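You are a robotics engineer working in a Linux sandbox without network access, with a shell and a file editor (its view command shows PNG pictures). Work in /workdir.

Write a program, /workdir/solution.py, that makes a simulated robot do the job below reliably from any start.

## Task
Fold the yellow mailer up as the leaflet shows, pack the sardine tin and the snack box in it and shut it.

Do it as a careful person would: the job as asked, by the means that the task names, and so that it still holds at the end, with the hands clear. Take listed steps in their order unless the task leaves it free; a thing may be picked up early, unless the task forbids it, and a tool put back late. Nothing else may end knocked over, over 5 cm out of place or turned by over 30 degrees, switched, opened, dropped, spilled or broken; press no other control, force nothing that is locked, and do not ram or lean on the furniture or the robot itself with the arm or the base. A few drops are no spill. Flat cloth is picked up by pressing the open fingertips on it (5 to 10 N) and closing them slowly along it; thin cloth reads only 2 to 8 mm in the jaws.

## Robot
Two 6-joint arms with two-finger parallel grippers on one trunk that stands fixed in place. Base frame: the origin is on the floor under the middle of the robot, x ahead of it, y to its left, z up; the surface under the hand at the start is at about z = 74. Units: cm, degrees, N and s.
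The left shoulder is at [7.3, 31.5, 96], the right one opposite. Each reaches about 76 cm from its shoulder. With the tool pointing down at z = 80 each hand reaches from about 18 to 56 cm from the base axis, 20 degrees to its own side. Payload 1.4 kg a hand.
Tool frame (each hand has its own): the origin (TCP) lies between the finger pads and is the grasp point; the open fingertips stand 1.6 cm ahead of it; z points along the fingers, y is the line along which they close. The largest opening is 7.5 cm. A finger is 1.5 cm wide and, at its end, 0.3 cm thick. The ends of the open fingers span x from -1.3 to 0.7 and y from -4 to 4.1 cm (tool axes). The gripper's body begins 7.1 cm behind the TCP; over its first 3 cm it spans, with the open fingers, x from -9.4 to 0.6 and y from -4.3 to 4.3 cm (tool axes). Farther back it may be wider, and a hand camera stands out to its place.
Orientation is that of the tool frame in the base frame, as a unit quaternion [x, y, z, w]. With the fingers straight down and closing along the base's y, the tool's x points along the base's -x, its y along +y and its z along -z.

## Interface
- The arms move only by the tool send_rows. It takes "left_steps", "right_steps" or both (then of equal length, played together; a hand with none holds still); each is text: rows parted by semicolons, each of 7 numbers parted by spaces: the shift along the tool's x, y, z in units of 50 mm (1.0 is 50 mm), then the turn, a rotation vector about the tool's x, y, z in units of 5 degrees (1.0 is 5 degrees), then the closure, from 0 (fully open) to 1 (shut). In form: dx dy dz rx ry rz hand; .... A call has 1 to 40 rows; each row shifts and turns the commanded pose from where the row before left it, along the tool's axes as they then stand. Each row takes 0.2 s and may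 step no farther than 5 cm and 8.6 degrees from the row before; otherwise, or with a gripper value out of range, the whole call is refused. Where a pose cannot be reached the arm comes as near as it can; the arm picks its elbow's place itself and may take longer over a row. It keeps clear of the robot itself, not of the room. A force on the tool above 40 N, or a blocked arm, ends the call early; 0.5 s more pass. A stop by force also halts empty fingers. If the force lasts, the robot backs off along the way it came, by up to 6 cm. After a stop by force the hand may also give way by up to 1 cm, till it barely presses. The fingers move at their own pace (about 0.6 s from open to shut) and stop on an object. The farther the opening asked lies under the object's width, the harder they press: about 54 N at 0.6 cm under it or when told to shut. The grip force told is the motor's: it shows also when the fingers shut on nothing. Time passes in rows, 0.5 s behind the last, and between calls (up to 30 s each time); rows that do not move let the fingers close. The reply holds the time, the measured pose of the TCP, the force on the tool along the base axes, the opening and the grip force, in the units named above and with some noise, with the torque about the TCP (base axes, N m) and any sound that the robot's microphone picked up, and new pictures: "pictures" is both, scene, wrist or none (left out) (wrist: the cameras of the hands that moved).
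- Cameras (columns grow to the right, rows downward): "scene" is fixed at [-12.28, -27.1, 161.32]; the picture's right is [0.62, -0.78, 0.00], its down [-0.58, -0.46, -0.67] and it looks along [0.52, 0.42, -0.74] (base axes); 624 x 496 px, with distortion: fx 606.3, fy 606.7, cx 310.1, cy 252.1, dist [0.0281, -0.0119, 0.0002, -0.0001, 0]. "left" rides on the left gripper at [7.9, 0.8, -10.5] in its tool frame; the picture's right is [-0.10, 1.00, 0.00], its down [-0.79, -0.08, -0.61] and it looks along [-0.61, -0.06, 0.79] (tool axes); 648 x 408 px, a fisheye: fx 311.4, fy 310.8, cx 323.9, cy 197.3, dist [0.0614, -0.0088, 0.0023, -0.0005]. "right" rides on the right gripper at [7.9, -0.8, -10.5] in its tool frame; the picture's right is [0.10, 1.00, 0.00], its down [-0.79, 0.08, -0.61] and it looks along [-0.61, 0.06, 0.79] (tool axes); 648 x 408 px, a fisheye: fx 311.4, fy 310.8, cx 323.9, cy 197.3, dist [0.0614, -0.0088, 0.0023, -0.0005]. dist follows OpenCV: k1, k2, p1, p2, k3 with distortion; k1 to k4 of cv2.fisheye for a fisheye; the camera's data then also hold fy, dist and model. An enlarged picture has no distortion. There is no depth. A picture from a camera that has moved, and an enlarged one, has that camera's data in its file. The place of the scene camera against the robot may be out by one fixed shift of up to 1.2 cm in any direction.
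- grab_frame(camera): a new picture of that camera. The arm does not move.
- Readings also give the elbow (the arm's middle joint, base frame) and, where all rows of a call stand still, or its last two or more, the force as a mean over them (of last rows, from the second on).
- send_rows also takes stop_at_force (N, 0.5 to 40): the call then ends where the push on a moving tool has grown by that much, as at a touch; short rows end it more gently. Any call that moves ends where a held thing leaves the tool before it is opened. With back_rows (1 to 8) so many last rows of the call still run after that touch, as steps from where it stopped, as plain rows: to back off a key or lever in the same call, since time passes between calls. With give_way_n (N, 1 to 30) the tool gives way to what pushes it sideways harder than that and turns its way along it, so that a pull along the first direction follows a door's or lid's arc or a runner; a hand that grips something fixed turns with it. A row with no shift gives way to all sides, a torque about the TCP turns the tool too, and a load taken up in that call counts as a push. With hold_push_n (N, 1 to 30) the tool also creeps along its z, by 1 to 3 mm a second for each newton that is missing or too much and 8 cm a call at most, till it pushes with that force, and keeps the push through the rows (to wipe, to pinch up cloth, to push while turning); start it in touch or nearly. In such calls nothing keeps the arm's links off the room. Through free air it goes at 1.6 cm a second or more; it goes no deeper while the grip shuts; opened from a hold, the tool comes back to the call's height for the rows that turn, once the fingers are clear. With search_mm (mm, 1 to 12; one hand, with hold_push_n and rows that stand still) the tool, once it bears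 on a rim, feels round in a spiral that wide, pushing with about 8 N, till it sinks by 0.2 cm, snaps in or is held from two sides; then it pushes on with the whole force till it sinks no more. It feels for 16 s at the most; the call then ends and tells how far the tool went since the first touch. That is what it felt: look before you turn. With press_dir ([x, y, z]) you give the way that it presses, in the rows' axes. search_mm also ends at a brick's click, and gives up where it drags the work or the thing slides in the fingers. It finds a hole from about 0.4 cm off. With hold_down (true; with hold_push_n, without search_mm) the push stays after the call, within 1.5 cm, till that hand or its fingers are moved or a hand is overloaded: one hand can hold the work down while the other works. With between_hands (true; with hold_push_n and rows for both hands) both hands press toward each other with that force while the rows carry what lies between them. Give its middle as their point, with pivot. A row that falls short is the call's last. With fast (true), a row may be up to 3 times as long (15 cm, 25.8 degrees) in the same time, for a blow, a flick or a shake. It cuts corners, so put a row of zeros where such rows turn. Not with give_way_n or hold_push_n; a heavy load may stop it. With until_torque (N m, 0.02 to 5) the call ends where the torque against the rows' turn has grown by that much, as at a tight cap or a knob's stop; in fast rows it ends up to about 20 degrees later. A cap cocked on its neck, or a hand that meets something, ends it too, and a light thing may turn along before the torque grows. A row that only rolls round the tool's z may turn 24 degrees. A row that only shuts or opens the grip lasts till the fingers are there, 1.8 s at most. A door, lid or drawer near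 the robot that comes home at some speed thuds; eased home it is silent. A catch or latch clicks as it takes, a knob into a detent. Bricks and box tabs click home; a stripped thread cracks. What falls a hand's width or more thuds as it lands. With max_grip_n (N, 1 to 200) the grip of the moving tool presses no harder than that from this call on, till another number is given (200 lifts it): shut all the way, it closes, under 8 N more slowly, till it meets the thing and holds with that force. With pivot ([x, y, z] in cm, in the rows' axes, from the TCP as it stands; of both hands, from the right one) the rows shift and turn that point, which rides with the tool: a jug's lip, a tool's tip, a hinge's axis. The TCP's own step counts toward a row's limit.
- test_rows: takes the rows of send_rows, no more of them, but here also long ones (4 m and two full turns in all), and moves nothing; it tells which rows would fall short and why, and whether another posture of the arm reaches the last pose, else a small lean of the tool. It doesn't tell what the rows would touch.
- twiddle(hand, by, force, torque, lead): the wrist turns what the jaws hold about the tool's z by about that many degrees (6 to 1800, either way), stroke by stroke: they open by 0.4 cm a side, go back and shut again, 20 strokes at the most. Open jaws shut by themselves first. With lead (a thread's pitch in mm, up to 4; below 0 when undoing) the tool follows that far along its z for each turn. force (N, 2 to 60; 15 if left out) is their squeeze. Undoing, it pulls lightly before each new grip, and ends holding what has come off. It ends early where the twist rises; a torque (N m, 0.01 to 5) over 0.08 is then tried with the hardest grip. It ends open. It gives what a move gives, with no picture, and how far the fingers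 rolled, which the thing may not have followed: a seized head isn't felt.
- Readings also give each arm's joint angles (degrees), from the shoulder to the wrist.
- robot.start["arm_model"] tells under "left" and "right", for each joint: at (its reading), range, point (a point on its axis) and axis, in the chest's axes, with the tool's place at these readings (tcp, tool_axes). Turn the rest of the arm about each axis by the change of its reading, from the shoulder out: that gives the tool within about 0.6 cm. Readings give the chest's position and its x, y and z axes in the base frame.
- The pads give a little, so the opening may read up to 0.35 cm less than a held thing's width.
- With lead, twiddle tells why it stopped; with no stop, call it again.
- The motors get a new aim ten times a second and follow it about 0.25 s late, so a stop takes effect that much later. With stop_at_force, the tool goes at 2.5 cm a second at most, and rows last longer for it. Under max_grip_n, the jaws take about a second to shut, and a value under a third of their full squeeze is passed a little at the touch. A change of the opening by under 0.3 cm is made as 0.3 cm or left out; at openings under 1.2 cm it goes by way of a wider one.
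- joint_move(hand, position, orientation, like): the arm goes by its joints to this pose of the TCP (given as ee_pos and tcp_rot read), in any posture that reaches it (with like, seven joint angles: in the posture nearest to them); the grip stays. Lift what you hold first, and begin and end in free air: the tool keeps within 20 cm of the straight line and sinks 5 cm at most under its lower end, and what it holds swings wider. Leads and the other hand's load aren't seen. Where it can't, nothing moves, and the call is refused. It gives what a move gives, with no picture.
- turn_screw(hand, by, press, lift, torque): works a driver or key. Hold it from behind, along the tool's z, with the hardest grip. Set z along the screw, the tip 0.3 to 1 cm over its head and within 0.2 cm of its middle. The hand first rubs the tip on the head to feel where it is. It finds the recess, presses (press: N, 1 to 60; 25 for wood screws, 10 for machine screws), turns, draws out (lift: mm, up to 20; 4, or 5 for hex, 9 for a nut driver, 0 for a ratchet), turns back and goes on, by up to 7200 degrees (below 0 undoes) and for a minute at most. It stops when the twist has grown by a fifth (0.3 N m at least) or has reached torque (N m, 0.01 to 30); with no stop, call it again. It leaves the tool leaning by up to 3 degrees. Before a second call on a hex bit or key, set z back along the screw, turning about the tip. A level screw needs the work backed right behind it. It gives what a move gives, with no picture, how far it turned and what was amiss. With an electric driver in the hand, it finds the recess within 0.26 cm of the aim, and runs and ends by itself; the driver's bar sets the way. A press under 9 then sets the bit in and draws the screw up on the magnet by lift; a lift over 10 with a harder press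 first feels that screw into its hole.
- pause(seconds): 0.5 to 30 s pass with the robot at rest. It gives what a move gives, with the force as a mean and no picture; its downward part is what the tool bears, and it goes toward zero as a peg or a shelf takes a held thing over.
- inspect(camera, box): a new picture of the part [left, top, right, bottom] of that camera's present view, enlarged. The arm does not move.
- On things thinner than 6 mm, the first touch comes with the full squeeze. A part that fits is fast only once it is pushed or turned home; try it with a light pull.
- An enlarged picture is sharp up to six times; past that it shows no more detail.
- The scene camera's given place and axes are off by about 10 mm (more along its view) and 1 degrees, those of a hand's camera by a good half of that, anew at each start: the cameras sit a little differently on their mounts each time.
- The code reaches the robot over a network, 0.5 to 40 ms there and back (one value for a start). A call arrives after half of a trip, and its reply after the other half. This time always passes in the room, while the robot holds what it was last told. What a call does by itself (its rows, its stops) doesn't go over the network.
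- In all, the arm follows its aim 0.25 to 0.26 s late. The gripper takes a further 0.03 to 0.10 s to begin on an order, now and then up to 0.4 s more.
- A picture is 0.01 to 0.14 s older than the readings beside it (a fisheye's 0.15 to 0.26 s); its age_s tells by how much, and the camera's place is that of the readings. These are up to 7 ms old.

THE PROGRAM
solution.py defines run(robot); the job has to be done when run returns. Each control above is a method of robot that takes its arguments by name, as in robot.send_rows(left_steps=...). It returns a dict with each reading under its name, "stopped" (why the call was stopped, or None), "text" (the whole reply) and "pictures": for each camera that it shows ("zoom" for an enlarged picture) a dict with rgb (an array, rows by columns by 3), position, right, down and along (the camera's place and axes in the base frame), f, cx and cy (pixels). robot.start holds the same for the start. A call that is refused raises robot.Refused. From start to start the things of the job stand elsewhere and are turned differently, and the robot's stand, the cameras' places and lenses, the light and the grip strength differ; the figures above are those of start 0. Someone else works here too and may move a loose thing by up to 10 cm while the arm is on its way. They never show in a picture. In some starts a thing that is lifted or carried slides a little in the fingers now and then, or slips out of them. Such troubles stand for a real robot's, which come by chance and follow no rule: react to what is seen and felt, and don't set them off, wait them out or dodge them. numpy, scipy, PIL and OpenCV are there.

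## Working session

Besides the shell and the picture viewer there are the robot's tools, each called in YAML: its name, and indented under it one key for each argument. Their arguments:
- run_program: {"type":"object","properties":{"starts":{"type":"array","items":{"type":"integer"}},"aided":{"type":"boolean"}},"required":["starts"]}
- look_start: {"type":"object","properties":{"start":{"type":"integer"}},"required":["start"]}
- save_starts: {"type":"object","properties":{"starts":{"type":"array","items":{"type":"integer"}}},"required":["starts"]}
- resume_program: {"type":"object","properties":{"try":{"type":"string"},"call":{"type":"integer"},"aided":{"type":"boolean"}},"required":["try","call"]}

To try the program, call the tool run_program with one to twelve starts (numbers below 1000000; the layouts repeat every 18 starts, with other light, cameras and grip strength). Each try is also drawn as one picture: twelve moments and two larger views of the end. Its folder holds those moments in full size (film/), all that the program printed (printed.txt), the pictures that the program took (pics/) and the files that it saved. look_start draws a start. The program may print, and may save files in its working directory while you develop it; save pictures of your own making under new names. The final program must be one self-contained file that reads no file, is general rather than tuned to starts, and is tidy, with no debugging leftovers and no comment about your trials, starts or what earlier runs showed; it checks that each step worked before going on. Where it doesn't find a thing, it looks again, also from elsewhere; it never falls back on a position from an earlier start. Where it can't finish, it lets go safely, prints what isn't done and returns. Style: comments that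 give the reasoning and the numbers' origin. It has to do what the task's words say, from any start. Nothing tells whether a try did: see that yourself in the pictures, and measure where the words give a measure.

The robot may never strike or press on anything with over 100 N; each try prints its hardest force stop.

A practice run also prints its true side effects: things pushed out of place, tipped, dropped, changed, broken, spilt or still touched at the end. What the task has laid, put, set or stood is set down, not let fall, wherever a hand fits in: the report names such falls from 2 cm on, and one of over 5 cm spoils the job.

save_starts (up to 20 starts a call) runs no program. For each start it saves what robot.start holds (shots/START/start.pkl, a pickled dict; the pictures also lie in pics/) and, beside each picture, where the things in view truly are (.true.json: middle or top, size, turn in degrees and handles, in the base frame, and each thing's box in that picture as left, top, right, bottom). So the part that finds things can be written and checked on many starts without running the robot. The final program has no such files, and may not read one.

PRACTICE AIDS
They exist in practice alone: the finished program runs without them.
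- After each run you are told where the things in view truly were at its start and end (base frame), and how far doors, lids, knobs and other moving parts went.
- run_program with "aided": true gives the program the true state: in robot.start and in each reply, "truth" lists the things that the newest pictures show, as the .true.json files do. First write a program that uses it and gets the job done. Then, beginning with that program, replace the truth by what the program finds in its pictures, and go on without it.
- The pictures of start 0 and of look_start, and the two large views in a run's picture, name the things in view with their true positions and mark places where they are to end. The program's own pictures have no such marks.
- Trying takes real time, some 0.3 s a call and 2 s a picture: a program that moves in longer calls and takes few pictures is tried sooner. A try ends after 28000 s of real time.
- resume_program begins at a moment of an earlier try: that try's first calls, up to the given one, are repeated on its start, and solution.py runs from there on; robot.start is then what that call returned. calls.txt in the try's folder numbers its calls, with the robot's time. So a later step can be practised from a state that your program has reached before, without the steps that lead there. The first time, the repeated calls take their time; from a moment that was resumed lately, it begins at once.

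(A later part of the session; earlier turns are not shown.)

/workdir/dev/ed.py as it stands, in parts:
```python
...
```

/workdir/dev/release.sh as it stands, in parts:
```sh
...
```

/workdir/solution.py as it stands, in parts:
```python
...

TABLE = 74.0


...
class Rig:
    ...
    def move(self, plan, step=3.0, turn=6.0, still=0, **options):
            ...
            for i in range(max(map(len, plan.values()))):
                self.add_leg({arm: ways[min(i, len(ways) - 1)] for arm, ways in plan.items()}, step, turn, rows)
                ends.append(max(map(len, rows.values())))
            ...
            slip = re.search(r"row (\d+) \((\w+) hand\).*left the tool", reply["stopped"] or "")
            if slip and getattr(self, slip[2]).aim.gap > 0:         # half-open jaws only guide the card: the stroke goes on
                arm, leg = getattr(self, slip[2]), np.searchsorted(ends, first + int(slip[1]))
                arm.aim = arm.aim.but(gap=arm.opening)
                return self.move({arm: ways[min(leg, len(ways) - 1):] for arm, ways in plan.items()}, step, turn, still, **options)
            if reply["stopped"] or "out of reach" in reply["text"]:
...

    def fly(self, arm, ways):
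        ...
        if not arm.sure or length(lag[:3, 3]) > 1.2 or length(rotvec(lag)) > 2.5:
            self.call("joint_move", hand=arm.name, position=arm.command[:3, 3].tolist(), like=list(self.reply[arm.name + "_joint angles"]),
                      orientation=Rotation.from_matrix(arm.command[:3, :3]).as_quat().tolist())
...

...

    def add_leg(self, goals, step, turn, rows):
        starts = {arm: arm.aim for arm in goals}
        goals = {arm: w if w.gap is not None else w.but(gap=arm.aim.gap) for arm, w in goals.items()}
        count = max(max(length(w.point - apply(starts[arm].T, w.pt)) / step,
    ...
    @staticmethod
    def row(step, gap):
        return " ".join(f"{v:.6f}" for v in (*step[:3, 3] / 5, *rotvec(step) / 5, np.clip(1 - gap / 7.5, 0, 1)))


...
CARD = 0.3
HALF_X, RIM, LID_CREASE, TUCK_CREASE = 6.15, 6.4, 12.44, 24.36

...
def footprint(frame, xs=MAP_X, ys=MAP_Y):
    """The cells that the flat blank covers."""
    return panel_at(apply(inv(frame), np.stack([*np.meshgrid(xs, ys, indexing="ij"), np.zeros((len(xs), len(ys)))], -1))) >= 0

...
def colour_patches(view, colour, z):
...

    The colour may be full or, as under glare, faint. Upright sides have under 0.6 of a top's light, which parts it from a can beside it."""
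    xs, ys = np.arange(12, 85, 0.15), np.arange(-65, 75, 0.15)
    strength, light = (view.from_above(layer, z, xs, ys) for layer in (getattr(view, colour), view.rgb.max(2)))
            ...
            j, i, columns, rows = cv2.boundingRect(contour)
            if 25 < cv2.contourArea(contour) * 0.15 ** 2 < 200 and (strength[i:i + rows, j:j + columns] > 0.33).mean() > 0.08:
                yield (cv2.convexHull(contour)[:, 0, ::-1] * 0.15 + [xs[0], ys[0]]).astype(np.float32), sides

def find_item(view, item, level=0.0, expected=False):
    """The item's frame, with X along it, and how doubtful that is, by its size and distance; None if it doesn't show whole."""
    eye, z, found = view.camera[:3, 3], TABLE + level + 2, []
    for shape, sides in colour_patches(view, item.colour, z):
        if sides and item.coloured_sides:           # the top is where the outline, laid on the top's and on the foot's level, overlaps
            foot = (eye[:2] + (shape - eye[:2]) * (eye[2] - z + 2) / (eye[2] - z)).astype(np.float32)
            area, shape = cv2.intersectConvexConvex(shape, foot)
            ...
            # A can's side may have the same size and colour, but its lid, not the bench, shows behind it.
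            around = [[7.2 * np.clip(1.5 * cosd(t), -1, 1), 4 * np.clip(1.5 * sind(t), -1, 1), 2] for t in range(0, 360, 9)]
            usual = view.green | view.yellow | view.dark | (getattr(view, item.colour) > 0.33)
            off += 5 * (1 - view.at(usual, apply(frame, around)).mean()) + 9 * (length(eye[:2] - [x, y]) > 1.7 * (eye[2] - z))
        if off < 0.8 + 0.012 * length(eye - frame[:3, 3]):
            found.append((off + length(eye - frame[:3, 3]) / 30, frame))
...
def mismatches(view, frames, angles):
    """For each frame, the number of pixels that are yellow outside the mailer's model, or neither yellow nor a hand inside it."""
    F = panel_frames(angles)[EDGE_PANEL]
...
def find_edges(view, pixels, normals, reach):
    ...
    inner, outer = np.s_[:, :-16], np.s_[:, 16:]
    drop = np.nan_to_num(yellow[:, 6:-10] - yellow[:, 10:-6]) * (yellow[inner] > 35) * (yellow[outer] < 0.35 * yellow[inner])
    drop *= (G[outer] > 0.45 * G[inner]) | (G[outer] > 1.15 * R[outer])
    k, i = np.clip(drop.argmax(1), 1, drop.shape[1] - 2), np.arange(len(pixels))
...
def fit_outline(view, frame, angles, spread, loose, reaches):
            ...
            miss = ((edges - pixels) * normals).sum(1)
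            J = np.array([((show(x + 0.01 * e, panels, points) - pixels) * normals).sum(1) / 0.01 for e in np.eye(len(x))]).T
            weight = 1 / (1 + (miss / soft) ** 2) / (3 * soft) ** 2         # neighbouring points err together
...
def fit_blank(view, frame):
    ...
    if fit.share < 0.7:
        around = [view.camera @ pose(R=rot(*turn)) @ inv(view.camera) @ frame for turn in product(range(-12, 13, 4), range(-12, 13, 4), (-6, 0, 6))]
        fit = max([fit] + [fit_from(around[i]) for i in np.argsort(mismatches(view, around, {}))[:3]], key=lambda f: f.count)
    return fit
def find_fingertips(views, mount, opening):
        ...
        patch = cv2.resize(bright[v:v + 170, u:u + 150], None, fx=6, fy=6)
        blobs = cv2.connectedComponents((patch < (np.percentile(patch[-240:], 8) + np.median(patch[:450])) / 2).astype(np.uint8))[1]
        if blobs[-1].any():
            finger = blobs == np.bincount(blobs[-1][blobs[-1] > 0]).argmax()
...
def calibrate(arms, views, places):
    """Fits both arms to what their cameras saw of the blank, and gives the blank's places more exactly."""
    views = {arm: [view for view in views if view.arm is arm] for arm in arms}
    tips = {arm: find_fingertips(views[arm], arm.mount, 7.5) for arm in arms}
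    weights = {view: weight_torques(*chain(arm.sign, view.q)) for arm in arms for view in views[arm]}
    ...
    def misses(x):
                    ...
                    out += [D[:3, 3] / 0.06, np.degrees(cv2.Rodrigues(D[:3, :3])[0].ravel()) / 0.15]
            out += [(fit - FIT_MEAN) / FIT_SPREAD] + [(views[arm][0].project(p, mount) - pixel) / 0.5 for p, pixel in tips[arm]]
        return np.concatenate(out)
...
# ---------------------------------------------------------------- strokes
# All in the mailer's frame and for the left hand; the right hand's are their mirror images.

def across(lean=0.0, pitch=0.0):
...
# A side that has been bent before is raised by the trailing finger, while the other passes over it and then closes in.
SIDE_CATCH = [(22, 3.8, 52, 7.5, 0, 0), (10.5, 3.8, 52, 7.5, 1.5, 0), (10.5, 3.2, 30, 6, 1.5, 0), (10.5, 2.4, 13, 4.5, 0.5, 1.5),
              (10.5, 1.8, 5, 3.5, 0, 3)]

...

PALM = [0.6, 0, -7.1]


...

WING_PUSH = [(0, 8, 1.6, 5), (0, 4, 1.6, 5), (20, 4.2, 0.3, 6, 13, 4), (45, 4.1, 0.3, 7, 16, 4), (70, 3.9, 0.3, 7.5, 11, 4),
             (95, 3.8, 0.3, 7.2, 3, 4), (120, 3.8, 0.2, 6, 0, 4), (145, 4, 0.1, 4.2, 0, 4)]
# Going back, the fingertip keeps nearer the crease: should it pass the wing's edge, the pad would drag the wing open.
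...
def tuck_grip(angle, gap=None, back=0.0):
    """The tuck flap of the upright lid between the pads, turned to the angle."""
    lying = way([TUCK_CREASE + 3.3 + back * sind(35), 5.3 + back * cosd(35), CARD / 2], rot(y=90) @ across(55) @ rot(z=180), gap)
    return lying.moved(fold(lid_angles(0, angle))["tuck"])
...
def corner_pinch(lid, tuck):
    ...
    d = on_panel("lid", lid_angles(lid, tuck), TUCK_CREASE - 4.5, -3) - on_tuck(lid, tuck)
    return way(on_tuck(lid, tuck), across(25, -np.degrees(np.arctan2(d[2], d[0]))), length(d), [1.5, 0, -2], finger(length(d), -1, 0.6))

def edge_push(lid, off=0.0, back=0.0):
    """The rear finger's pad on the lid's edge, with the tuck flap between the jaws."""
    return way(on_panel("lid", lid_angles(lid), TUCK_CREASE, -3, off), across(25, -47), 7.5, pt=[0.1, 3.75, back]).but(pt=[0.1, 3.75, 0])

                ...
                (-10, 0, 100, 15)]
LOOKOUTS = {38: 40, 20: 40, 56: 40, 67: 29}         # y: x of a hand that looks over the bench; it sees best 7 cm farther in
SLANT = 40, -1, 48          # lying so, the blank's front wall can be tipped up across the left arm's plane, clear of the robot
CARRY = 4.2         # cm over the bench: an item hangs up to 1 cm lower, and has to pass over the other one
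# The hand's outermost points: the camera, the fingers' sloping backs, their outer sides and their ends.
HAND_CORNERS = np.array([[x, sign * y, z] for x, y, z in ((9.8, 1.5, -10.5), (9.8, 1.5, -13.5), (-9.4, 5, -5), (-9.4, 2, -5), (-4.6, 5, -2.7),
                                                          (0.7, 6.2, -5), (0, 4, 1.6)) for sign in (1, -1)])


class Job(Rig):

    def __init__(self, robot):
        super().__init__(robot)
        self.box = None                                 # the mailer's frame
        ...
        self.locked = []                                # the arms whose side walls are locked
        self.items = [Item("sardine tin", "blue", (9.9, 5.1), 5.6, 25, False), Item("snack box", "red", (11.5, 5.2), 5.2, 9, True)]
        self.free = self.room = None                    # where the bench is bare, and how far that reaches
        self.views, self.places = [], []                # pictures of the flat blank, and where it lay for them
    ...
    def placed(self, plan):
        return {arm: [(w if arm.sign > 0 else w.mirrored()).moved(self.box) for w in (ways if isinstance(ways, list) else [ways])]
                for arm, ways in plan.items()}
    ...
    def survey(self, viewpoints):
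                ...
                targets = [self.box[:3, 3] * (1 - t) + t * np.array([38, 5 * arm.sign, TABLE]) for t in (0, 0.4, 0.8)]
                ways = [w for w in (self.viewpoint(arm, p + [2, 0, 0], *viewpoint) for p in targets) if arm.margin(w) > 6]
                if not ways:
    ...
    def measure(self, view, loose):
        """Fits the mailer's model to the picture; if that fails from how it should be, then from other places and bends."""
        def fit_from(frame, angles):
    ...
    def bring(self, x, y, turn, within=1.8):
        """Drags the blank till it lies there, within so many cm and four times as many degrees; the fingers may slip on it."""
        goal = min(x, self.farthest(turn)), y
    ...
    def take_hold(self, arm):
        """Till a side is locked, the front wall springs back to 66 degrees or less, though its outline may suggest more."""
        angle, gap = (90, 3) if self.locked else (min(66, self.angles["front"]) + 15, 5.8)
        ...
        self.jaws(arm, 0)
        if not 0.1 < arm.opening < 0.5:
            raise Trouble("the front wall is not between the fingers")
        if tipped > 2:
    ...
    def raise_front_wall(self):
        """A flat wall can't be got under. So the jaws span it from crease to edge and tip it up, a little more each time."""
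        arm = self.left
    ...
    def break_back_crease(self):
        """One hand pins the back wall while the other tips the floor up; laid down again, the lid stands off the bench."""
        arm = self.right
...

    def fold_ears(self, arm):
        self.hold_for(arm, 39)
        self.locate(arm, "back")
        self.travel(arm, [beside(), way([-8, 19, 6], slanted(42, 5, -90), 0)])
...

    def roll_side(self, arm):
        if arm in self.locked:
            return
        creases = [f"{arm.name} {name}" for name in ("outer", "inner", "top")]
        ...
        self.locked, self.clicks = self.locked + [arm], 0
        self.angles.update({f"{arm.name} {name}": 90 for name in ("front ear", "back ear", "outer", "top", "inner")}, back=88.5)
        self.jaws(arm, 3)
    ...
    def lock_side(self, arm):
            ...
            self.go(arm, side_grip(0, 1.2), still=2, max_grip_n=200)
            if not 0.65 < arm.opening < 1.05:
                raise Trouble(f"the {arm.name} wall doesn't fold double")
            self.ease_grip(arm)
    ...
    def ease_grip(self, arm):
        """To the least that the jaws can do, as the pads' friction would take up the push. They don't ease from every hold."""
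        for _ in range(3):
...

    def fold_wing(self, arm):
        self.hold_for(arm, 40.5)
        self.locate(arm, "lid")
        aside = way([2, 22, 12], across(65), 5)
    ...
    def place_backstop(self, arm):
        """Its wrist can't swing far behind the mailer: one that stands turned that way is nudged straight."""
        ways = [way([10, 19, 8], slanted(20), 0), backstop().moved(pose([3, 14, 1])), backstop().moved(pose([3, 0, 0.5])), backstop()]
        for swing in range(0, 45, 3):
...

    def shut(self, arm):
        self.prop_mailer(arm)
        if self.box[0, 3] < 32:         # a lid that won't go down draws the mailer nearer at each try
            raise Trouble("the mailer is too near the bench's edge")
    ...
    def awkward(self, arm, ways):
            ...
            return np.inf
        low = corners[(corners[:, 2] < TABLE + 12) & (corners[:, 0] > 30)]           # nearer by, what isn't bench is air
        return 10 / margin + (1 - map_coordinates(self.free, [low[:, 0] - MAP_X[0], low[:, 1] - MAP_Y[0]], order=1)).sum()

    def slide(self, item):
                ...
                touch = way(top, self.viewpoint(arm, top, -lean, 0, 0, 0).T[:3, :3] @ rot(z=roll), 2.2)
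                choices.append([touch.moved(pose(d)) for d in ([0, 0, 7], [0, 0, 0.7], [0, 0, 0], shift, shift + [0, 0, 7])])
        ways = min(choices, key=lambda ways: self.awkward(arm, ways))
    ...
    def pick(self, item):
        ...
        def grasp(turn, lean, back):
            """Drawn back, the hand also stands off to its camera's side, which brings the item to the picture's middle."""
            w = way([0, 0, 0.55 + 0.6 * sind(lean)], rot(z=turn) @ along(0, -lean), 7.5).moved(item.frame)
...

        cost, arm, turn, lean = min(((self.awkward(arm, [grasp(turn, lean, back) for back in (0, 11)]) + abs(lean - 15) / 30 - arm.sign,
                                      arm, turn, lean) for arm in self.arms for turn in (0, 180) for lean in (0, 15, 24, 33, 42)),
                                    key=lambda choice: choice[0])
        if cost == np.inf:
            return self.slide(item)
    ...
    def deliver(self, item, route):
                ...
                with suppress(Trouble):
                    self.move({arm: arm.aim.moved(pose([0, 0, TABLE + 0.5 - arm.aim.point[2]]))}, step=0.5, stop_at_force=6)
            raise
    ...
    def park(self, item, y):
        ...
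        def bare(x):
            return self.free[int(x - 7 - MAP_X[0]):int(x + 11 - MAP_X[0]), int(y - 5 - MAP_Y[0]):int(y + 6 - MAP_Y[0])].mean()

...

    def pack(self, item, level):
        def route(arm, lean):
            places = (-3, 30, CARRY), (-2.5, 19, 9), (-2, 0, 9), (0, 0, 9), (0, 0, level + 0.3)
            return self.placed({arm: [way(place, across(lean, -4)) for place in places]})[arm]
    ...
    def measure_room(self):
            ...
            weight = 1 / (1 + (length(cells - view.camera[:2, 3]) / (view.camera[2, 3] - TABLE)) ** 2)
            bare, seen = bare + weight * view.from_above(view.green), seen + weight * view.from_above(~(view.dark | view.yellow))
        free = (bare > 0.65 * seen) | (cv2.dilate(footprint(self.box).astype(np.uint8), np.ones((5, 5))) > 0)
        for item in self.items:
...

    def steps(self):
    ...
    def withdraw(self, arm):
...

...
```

```bash
cd /workdir && cat > /tmp/tidy.py <<'EOF'
from ed import *
def wrap(f, a, b, indent):
    """Breaks the line between the texts a and b."""
    sub(f, a + " " + b, a + "\n" + " " * indent + b)

# ---- base
sub(B, "            if slip and getattr(self, slip[2]).aim.gap > 0:         # half-open jaws only guide the card: the stroke goes on\n",
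       "            # Half-open jaws only guide the card, so nothing is lost when it leaves them: the stroke goes on.\n"
       "            if slip and getattr(self, slip[2]).aim.gap > 0:\n")
wrap(B, "for arm, ways in plan.items()},", "step, turn, still, **options)", 33)
wrap(B, "position=arm.command[:3, 3].tolist(),", "like=list(", 22)
sub(B, "TABLE = 74.0\n", "TABLE = 74.0            # height of the bench's top, as the task gives it\n")
sub(B, '        """Poses are true', '        """Poses are true') if False else None
sub(B, '''    def row(step, gap):
''', '''    def row(step, gap):
        """In the units of send_rows: 5 cm, 5 degrees, and the share of the jaws' 7.5 cm that is closed."""
''')
sub(B, '''    def add_leg(self, goals, step, turn, rows):
''', '''    def add_leg(self, goals, step, turn, rows):
        """Adds the rows that take each arm to its goal, equally many for both."""
''')

# ---- mailer
sub(X, "HALF_X, RIM, LID_CREASE, TUCK_CREASE = 6.15, 6.4, 12.44, 24.36", "HALF_X, LID_CREASE, TUCK_CREASE = 6.15, 12.44, 24.36")

# ---- seeing
wrap(V, 'return panel_at(apply(inv(frame), np.stack([*np.meshgrid(xs, ys, indexing="ij"),', "np.zeros((len(xs)", 48)
sub(V, "    The colour may be full or, as under glare, faint. Upright sides have under 0.6 of a top's light, which parts it from a can beside it.",
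       "    The colour may be full or, as under glare, faint. Upright sides have under 0.6 of a top's light,\n"
       "    which parts it from a can beside it. The goods' tops are 50 to 60 square cm; their sides may add to that.")
sub(V, "            if 25 < cv2.contourArea(contour) * 0.15 ** 2 < 200 and (strength[i:i + rows, j:j + columns] > 0.33).mean() > 0.08:\n",
       "            if (25 < cv2.contourArea(contour) * 0.15 ** 2 < 200\n"
       "                    and (strength[i:i + rows, j:j + columns] > 0.33).mean() > 0.08):\n")
sub(V, "The item's frame, with X along it, and how doubtful that is, by its size and distance; None if it doesn't show whole.",
       "The item's frame (X along it) and how doubtful that is, by size and distance; None unless it shows whole.")
sub(V, "        if sides and item.coloured_sides:           # the top is where the outline, laid on the top's and on the foot's level, overlaps\n",
       "        if sides and item.coloured_sides:\n"
       "            # The top is where the outline, laid on the top's and on the foot's level, overlaps.\n")
wrap(V, "4 * np.clip(1.5 * sind(t), -1, 1), 2]", "for t in range(0, 360, 9)]", 22)
sub(V, "            off += 5 * (1 - view.at(usual, apply(frame, around)).mean()) + 9 * (length(eye[:2] - [x, y]) > 1.7 * (eye[2] - z))\n",
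       "            off += (5 * (1 - view.at(usual, apply(frame, around)).mean())\n"
       "                    + 9 * (length(eye[:2] - [x, y]) > 1.7 * (eye[2] - z)))      # seen flatter than 30 degrees\n")
sub(V, "For each frame, the number of pixels that are yellow outside the mailer's model, or neither yellow nor a hand inside it.",
       "For each frame, how many pixels are yellow outside the model, or neither yellow nor a hand inside it.")
sub(V, "    drop = np.nan_to_num(yellow[:, 6:-10] - yellow[:, 10:-6]) * (yellow[inner] > 35) * (yellow[outer] < 0.35 * yellow[inner])\n",
       "    drop = (np.nan_to_num(yellow[:, 6:-10] - yellow[:, 10:-6])\n"
       "            * (yellow[inner] > 35) * (yellow[outer] < 0.35 * yellow[inner]))\n")
wrap(V, "* normals).sum(1) / 0.01", "for e in np.eye(len(x))]).T", 26)
wrap(V, "@ inv(view.camera) @ frame", "for turn in product(", 18)
wrap(V, "np.argsort(mismatches(view, around, {}))[:3]],", "key=lambda f: f.count)", 18)
sub(V, "cv2.connectedComponents((patch < (np.percentile(patch[-240:], 8) + np.median(patch[:450])) / 2).astype(np.uint8))[1]\n",
       "cv2.connectedComponents(            # darker than midway between the finger and what lies beyond it\n"
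       "            (patch < (np.percentile(patch[-240:], 8) + np.median(patch[:450])) / 2).astype(np.uint8))[1]\n")
wrap(V, "[(views[arm][0].project(p, mount) - pixel) / 0.5", "for p, pixel in tips[arm]]", 54)
sub(V, '''    """Fits both arms to what their cameras saw of the blank, and gives the blank's places more exactly."""''',
       '''    """Fits both arms to what their cameras saw of the blank, and gives the blank's places more exactly.

    Each miss is divided by its usual size: 0.06 cm and 0.15 degrees for a view, half a pixel for a fingertip."""''')

# ---- strokes
sub(W, "# All in the mailer's frame and for the left hand; the right hand's are their mirror images.\n",
       "# All in the mailer's frame and for the left hand; the right hand's are their mirror images. Each row\n"
       "# of a table holds the arguments of the function above it. Points of touch follow from the panels' sizes:\n"
       "# far from the crease for leverage, yet short of the edge. The leans keep the hand's body off the card,\n"
       "# the bench and the other hand, and the wrist within its range.\n")
sub(W, "(10.5, 3.2, 30, 6, 1.5, 0), (10.5, 2.4, 13, 4.5, 0.5, 1.5),\n              (10.5, 1.8",
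       "(10.5, 3.2, 30, 6, 1.5, 0),\n              (10.5, 2.4, 13, 4.5, 0.5, 1.5), (10.5, 1.8")
sub(W, "(45, 4.1, 0.3, 7, 16, 4), (70, 3.9, 0.3, 7.5, 11, 4),\n             (95,",
       "(45, 4.1, 0.3, 7, 16, 4),\n             (70, 3.9, 0.3, 7.5, 11, 4), (95,")
wrap(W, "5.3 + back * cosd(35), CARD / 2],", "rot(y=90) @ across(55)", 16)
wrap(W, "length(d), [1.5, 0, -2],", "finger(length(d), -1, 0.6))", 15)
wrap(W, "across(25, -47), 7.5,", "pt=[0.1, 3.75, back])", 15)
sub(W, "PALM = [0.6, 0, -7.1]\n", "PALM = [0.6, 0, -7.1]           # the gripper's body begins 7.1 cm behind the TCP\n")

# ---- job
sub(J, "LOOKOUTS = {38: 40, 20: 40, 56: 40, 67: 29}         # y: x of a hand that looks over the bench; it sees best 7 cm farther in\n",
       "# y: x of a hand that looks over the bench; it sees best 7 cm farther in.\nLOOKOUTS = {38: 40, 20: 40, 56: 40, 67: 29}\n")
sub(J, "SLANT = 40, -1, 48          # lying so, the blank's front wall can be tipped up across the left arm's plane, clear of the robot\n",
       "# x, y and heading at which the blank's front wall can be tipped up across the left arm's plane, clear of the robot.\nSLANT = 40, -1, 48\n")
between(J, "HAND_CORNERS = ", "\n\n\nclass Job",
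        "HAND_CORNERS = np.array([[x, sign * y, z]\n"
        "                         for x, y, z in ((9.8, 1.5, -10.5), (9.8, 1.5, -13.5), (-9.4, 5, -5), (-9.4, 2, -5),\n"
        "                                         (-4.6, 5, -2.7), (0.7, 6.2, -5), (0, 4, 1.6))\n"
        "                         for sign in (1, -1)])")
sub(J, '        self.items = [Item("sardine tin", "blue", (9.9, 5.1), 5.6, 25, False), Item(',
       '        # The tin takes a firm grip (N); the snack box is a light carton, and gets a light one.\n'
       '        self.items = [Item("sardine tin", "blue", (9.9, 5.1), 5.6, 25, False),\n                      Item(')
wrap(J, "w.mirrored()).moved(self.box)", "for w in (ways if isinstance", 22)
wrap(J, "*viewpoint) for p in targets)", "if arm.margin(w) > 6]", 24)
sub(J, "Fits the mailer's model to the picture; if that fails from how it should be, then from other places and bends.",
       "Fits the mailer's model to the picture: from how it should be, or else from other places and bends.")
sub(J, "Drags the blank till it lies there, within so many cm and four times as many degrees; the fingers may slip on it.",
       "Drags the blank till it lies there, within so many cm and four times as many degrees; the fingers may slip.")
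sub(J, "Till a side is locked, the front wall springs back to 66 degrees or less, though its outline may suggest more.",
       "Till a side is locked, the front wall springs back to 66 degrees or less, whatever its outline suggests.")
sub(J, "A flat wall can't be got under. So the jaws span it from crease to edge and tip it up, a little more each time.",
       "A flat wall can't be got under, so the jaws span it from crease to edge and tip it up, more each time.")
sub(J, "One hand pins the back wall while the other tips the floor up; laid down again, the lid stands off the bench.",
       "One hand pins the back wall while the other tips the floor up; afterwards the lid stands off the bench.")
wrap(J, '("front ear", "back ear", "outer", "top", "inner")},', "back=88.5)", 27)
sub(J, "To the least that the jaws can do, as the pads' friction would take up the push. They don't ease from every hold.",
       "To the jaws' least force, as the pads' friction would take up the push. They don't ease from every hold.")
wrap(J, "backstop().moved(pose([3, 14, 1])),", "backstop().moved(pose([3, 0, 0.5]))", 16)
sub(J, "        low = corners[(corners[:, 2] < TABLE + 12) & (corners[:, 0] > 30)]           # nearer by, what isn't bench is air\n",
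       "        # What stands on the bench is up to 12 cm high. Nearer than 30 cm, what isn't bench is air.\n"
       "        low = corners[(corners[:, 2] < TABLE + 12) & (corners[:, 0] > 30)]\n")
wrap(J, "[low[:, 0] - MAP_X[0], low[:, 1] - MAP_Y[0]],", "order=1)).sum()", 50)
wrap(J, "choices.append([touch.moved(pose(d))", "for d in ([0, 0, 7]", 32)
sub(J, "Drawn back, the hand also stands off to its camera's side, which brings the item to the picture's middle.",
       "Drawn back, the hand also stands off to its camera's side, to have the item in the picture's middle.")
between(J, "        cost, arm, turn, lean = min(((self.awkward", "        if cost == np.inf:",
        "        # The left hand is preferred, since it is the one that lays aside and packs.\n"
        "        cost, arm, turn, lean = min(\n"
        "            ((self.awkward(arm, [grasp(turn, lean, back) for back in (0, 11)]) + abs(lean - 15) / 30 - arm.sign,\n"
        "              arm, turn, lean) for arm in self.arms for turn in (0, 180) for lean in (0, 15, 24, 33, 42)),\n"
        "            key=lambda choice: choice[0])\n")
wrap(J, "TABLE + 0.5 - arm.aim.point[2]]))},", "step=0.5, stop_at_force=6)", 30)
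wrap(J, "int(x + 11 - MAP_X[0]),", "int(y - 5 - MAP_Y[0])", 29)
sub(J, "            bare, seen = bare + weight * view.from_above(view.green), seen + weight * view.from_above(~(view.dark | view.yellow))\n",
       "            bare, seen = (bare + weight * view.from_above(view.green),\n"
       "                          seen + weight * view.from_above(~(view.dark | view.yellow)))\n")
sub(J, "        self.free = cv2.blur(cv2.morphologyEx(free, cv2.MORPH_OPEN, np.ones((7, 7))), (3, 3))      # narrow gaps don't count\n",
       "        # Gaps narrower than 7 cm have no room for a hand.\n"
       "        self.free = cv2.blur(cv2.morphologyEx(free, cv2.MORPH_OPEN, np.ones((7, 7))), (3, 3))\n")
wrap(J, "@ here.T @ pose([0, 0, -back]))},", "step=1.5, max_grip_n=200)", 26)
sub(J, "        if not 0.1 < arm.opening < 0.5:\n            raise Trouble(\"the front wall",
       "        if not 0.1 < arm.opening < 0.5:         # the card is 0.3 cm thick\n            raise Trouble(\"the front wall")
sub(J, "            if not 0.65 < arm.opening < 1.05:\n", "            if not 0.65 < arm.opening < 1.05:           # two walls with an ear between them: 0.9 cm\n")
sub(J, '''    def attempt(self, what, step, *arguments):
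''', '''    def attempt(self, what, step, *arguments):
        """Each step begins with a look at how things stand, so one that went wrong can simply be begun again."""
''')
sub(J, '''    def steps(self):
''', '''    def steps(self):
        """The goods are first laid aside: they may lie on the blank, or where it is to be turned."""
''')
sub(J, '''    def fold_ears(self, arm):
''', '''    def fold_ears(self, arm):
        """Shut fingers sweep one side's front ear and then its back ear into the mailer."""
''')
sub(J, '''    def roll_side(self, arm):
''', '''    def roll_side(self, arm):
        """One side wall is raised, rolled over the ears and locked, while the other hand holds the front wall."""
''')
sub(J, '''    def fold_wing(self, arm):
''', '''    def fold_wing(self, arm):
        """The wing is led round and pinched nearly flat on the lid, to stay at 90 degrees and pass inside the wall."""
''')
sub(J, '''    def shut(self, arm):
''', '''    def shut(self, arm):
        """The flap is tucked in behind the front wall and the lid pressed down; its height and angle are checked."""
''')
sub(J, '''    def pack(self, item, level):
''', '''    def pack(self, item, level):
        """Sets the item down in the mailer's middle, at this height: there the wings and the flap pass it."""
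''')
EOF
PYTHONPATH=dev python3 /tmp/tidy.py && dev/release.sh && python3 - <<'EOF'
import ast
def norm(f):
    t=ast.parse(open(f).read())
    for n in ast.walk(t):
        if isinstance(n,(ast.FunctionDef,ast.ClassDef,ast.Module)) and ast.get_docstring(n) is not None:
            n.body=n.body[1:] or [ast.Pass()]
    return ast.unparse(t).split('\n')
import difflib
for l in difflib.unified_diff(norm('/workdir/bak/release118.py'),norm('/workdir/solution.py'),lineterm='',n=0): print(l)
for i,l in enumerate(open('/workdir/solution.py').read().split('\n'),1):
    if len(l)>120: print(i,len(l),l)
EOF
diff bak/release118.py solution.py | grep '^>' | head -130
```

```text
1817 solution.py
--- 
+++ 
@@ -278 +278 @@
-HALF_X, RIM, LID_CREASE, TUCK_CREASE = (6.15, 6.4, 12.44, 24.36)
+HALF_X, LID_CREASE, TUCK_CREASE = (6.15, 12.44, 24.36)
1155 121         """Drags the blank till it lies there, within so many cm and four times as many degrees; the fingers may slip."""
> TABLE = 74.0            # height of the bench's top, as the task gives it
>             # Half-open jaws only guide the card, so nothing is lost when it leaves them: the stroke goes on.
>             if slip and getattr(self, slip[2]).aim.gap > 0:
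>                 return self.move({arm: ways[min(leg, len(ways) - 1):] for arm, ways in plan.items()},
>                                  step, turn, still, **options)
>             self.call("joint_move", hand=arm.name, position=arm.command[:3, 3].tolist(),
>                       like=list(self.reply[arm.name + "_joint angles"]),
>         """Adds the rows that take each arm to its goal, equally many for both."""
>         """In the units of send_rows: 5 cm, 5 degrees, and the share of the jaws' 7.5 cm that is closed."""
> HALF_X, LID_CREASE, TUCK_CREASE = 6.15, 12.44, 24.36
>     return panel_at(apply(inv(frame), np.stack([*np.meshgrid(xs, ys, indexing="ij"),
>                                                 np.zeros((len(xs), len(ys)))], -1))) >= 0
>     The colour may be full or, as under glare, faint. Upright sides have under 0.6 of a top's light,
>     which parts it from a can beside it. The goods' tops are 50 to 60 square cm; their sides may add to that."""
>             if (25 < cv2.contourArea(contour) * 0.15 ** 2 < 200
>                     and (strength[i:i + rows, j:j + columns] > 0.33).mean() > 0.08):
>     """The item's frame (X along it) and how doubtful that is, by size and distance; None unless it shows whole."""
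>         if sides and item.coloured_sides:
>             # The top is where the outline, laid on the top's and on the foot's level, overlaps.
>             around = [[7.2 * np.clip(1.5 * cosd(t), -1, 1), 4 * np.clip(1.5 * sind(t), -1, 1), 2]
>                       for t in range(0, 360, 9)]
>             off += (5 * (1 - view.at(usual, apply(frame, around)).mean())
>                     + 9 * (length(eye[:2] - [x, y]) > 1.7 * (eye[2] - z)))      # seen flatter than 30 degrees
>     """For each frame, how many pixels are yellow outside the model, or neither yellow nor a hand inside it."""
>     drop = (np.nan_to_num(yellow[:, 6:-10] - yellow[:, 10:-6])
>             * (yellow[inner] > 35) * (yellow[outer] < 0.35 * yellow[inner]))
>             J = np.array([((show(x + 0.01 * e, panels, points) - pixels) * normals).sum(1) / 0.01
>                           for e in np.eye(len(x))]).T
>         around = [view.camera @ pose(R=rot(*turn)) @ inv(view.camera) @ frame
>                   for turn in product(range(-12, 13, 4), range(-12, 13, 4), (-6, 0, 6))]
>         fit = max([fit] + [fit_from(around[i]) for i in np.argsort(mismatches(view, around, {}))[:3]],
>                   key=lambda f: f.count)
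>         blobs = cv2.connectedComponents(            # darker than midway between the finger and what lies beyond it
>             (patch < (np.percentile(patch[-240:], 8) + np.median(patch[:450])) / 2).astype(np.uint8))[1]
>     """Fits both arms to what their cameras saw of the blank, and gives the blank's places more exactly.
> 
>     Each miss is divided by its usual size: 0.06 cm and 0.15 degrees for a view, half a pixel for a fingertip."""
>             out += [(fit - FIT_MEAN) / FIT_SPREAD] + [(views[arm][0].project(p, mount) - pixel) / 0.5
>                                                       for p, pixel in tips[arm]]
> # All in the mailer's frame and for the left hand; the right hand's are their mirror images. Each row
> # of a table holds the arguments of the function above it. Points of touch follow from the panels' sizes:
> # far from the crease for leverage, yet short of the edge. The leans keep the hand's body off the card,
> # the bench and the other hand, and the wrist within its range.
> SIDE_CATCH = [(22, 3.8, 52, 7.5, 0, 0), (10.5, 3.8, 52, 7.5, 1.5, 0), (10.5, 3.2, 30, 6, 1.5, 0),
>               (10.5, 2.4, 13, 4.5, 0.5, 1.5), (10.5, 1.8, 5, 3.5, 0, 3)]
> PALM = [0.6, 0, -7.1]           # the gripper's body begins 7.1 cm behind the TCP
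> WING_PUSH = [(0, 8, 1.6, 5), (0, 4, 1.6, 5), (20, 4.2, 0.3, 6, 13, 4), (45, 4.1, 0.3, 7, 16, 4),
>              (70, 3.9, 0.3, 7.5, 11, 4), (95, 3.8, 0.3, 7.2, 3, 4), (120, 3.8, 0.2, 6, 0, 4), (145, 4, 0.1, 4.2, 0, 4)]
>     lying = way([TUCK_CREASE + 3.3 + back * sind(35), 5.3 + back * cosd(35), CARD / 2],
>                 rot(y=90) @ across(55) @ rot(z=180), gap)
>     return way(on_tuck(lid, tuck), across(25, -np.degrees(np.arctan2(d[2], d[0]))), length(d), [1.5, 0, -2],
>                finger(length(d), -1, 0.6))
>     return way(on_panel("lid", lid_angles(lid), TUCK_CREASE, -3, off), across(25, -47), 7.5,
>                pt=[0.1, 3.75, back]).but(pt=[0.1, 3.75, 0])
> # y: x of a hand that looks over the bench; it sees best 7 cm farther in.
> LOOKOUTS = {38: 40, 20: 40, 56: 40, 67: 29}
> # x, y and heading at which the blank's front wall can be tipped up across the left arm's plane, clear of the robot.
> SLANT = 40, -1, 48
> HAND_CORNERS = np.array([[x, sign * y, z]
>                          for x, y, z in ((9.8, 1.5, -10.5), (9.8, 1.5, -13.5), (-9.4, 5, -5), (-9.4, 2, -5),
>                                          (-4.6, 5, -2.7), (0.7, 6.2, -5), (0, 4, 1.6))
>                          for sign in (1, -1)])
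>         # The tin takes a firm grip (N); the snack box is a light carton, and gets a light one.
>         self.items = [Item("sardine tin", "blue", (9.9, 5.1), 5.6, 25, False),
>                       Item("snack box", "red", (11.5, 5.2), 5.2, 9, True)]
>         return {arm: [(w if arm.sign > 0 else w.mirrored()).moved(self.box)
>                       for w in (ways if isinstance(ways, list) else [ways])]
>                 ways = [w for w in (self.viewpoint(arm, p + [2, 0, 0], *viewpoint) for p in targets)
>                         if arm.margin(w) > 6]
>         """Fits the mailer's model to the picture: from how it should be, or else from other places and bends."""
>         """Drags the blank till it lies there, within so many cm and four times as many degrees; the fingers may slip."""
>         """Till a side is locked, the front wall springs back to 66 degrees or less, whatever its outline suggests."""
>         if not 0.1 < arm.opening < 0.5:         # the card is 0.3 cm thick
>         """A flat wall can't be got under, so the jaws span it from crease to edge and tip it up, more each time."""
>         """One hand pins the back wall while the other tips the floor up; afterwards the lid stands off the bench."""
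>         """Shut fingers sweep one side's front ear and then its back ear into the mailer."""
>         """One side wall is raised, rolled over the ears and locked, while the other hand holds the front wall."""
>         self.angles.update({f"{arm.name} {name}": 90 for name in ("front ear", "back ear", "outer", "top", "inner")},
>                            back=88.5)
>             if not 0.65 < arm.opening < 1.05:           # two walls with an ear between them: 0.9 cm
>         """To the jaws' least force, as the pads' friction would take up the push. They don't ease from every hold."""
>         """The wing is led round and pinched nearly flat on the lid, to stay at 90 degrees and pass inside the wall."""
>         ways = [way([10, 19, 8], slanted(20), 0), backstop().moved(pose([3, 14, 1])),
>                 backstop().moved(pose([3, 0, 0.5])), backstop()]
>         """The flap is tucked in behind the front wall and the lid pressed down; its height and angle are checked."""
>         # What stands on the bench is up to 12 cm high. Nearer than 30 cm, what isn't bench is air.
>         low = corners[(corners[:, 2] < TABLE + 12) & (corners[:, 0] > 30)]
>         return 10 / margin + (1 - map_coordinates(self.free, [low[:, 0] - MAP_X[0], low[:, 1] - MAP_Y[0]],
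>                                                   order=1)).sum()
>                 choices.append([touch.moved(pose(d))
>                                 for d in ([0, 0, 7], [0, 0, 0.7], [0, 0, 0], shift, shift + [0, 0, 7])])
>             """Drawn back, the hand also stands off to its camera's side, to have the item in the picture's middle."""
>         # The left hand is preferred, since it is the one that lays aside and packs.
>         cost, arm, turn, lean = min(
>             ((self.awkward(arm, [grasp(turn, lean, back) for back in (0, 11)]) + abs(lean - 15) / 30 - arm.sign,
>               arm, turn, lean) for arm in self.arms for turn in (0, 180) for lean in (0, 15, 24, 33, 42)),
>             key=lambda choice: choice[0])
>                     self.move({arm: arm.aim.moved(pose([0, 0, TABLE + 0.5 - arm.aim.point[2]]))},
>                               step=0.5, stop_at_force=6)
>             return self.free[int(x - 7 - MAP_X[0]):int(x + 11 - MAP_X[0]),
>                              int(y - 5 - MAP_Y[0]):int(y + 6 - MAP_Y[0])].mean()
>         """Sets the item down in the mailer's middle, at this height: there the wings and the flap pass it."""
>             bare, seen = (bare + weight * view.from_above(view.green),
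>                           seen + weight * view.from_above(~(view.dark | view.yellow)))
>         # Gaps narrower than 7 cm have no room for a hand.
>         self.free = cv2.blur(cv2.morphologyEx(free, cv2.MORPH_OPEN, np.ones((7, 7))), (3, 3))
>         """The goods are first laid aside: they may lie on the blank, or where it is to be turned."""
>                 self.move({arm: here.but(T=pose([0, 0, back / 3]) @ here.T @ pose([0, 0, -back]))},
>                           step=1.5, max_grip_n=200)
>         """Each step begins with a look at how things stand, so one that went wrong can simply be begun again."""
```

```bash
cd /workdir && cat > /tmp/t2.py <<'EOF'
from ed import *
sub(W,"holds the arguments of the function above it.","holds the arguments of its stroke's function.")
sub(J,"Drags the blank till it lies there, within so many cm and four times as many degrees; the fingers may slip.",
      "Drags the blank till it lies there, to so many cm and four times as many degrees; the fingers may slip.")
sub(J,"Each step begins with a look at how things stand, so one that went wrong can simply be begun again.",
      "A step that went wrong is begun again with the free hands clear; it then first looks how things stand.")
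EOF
PYTHONPATH=dev python3 /tmp/t2.py && dev/release.sh && python3 -c "import ast;ast.parse(open('solution.py').read())" && awk 'length($0)>120' solution.py | wc -l && cp solution.py bak/release119.py && cp -r src bak/src119
```

```text
1817 solution.py
0
```

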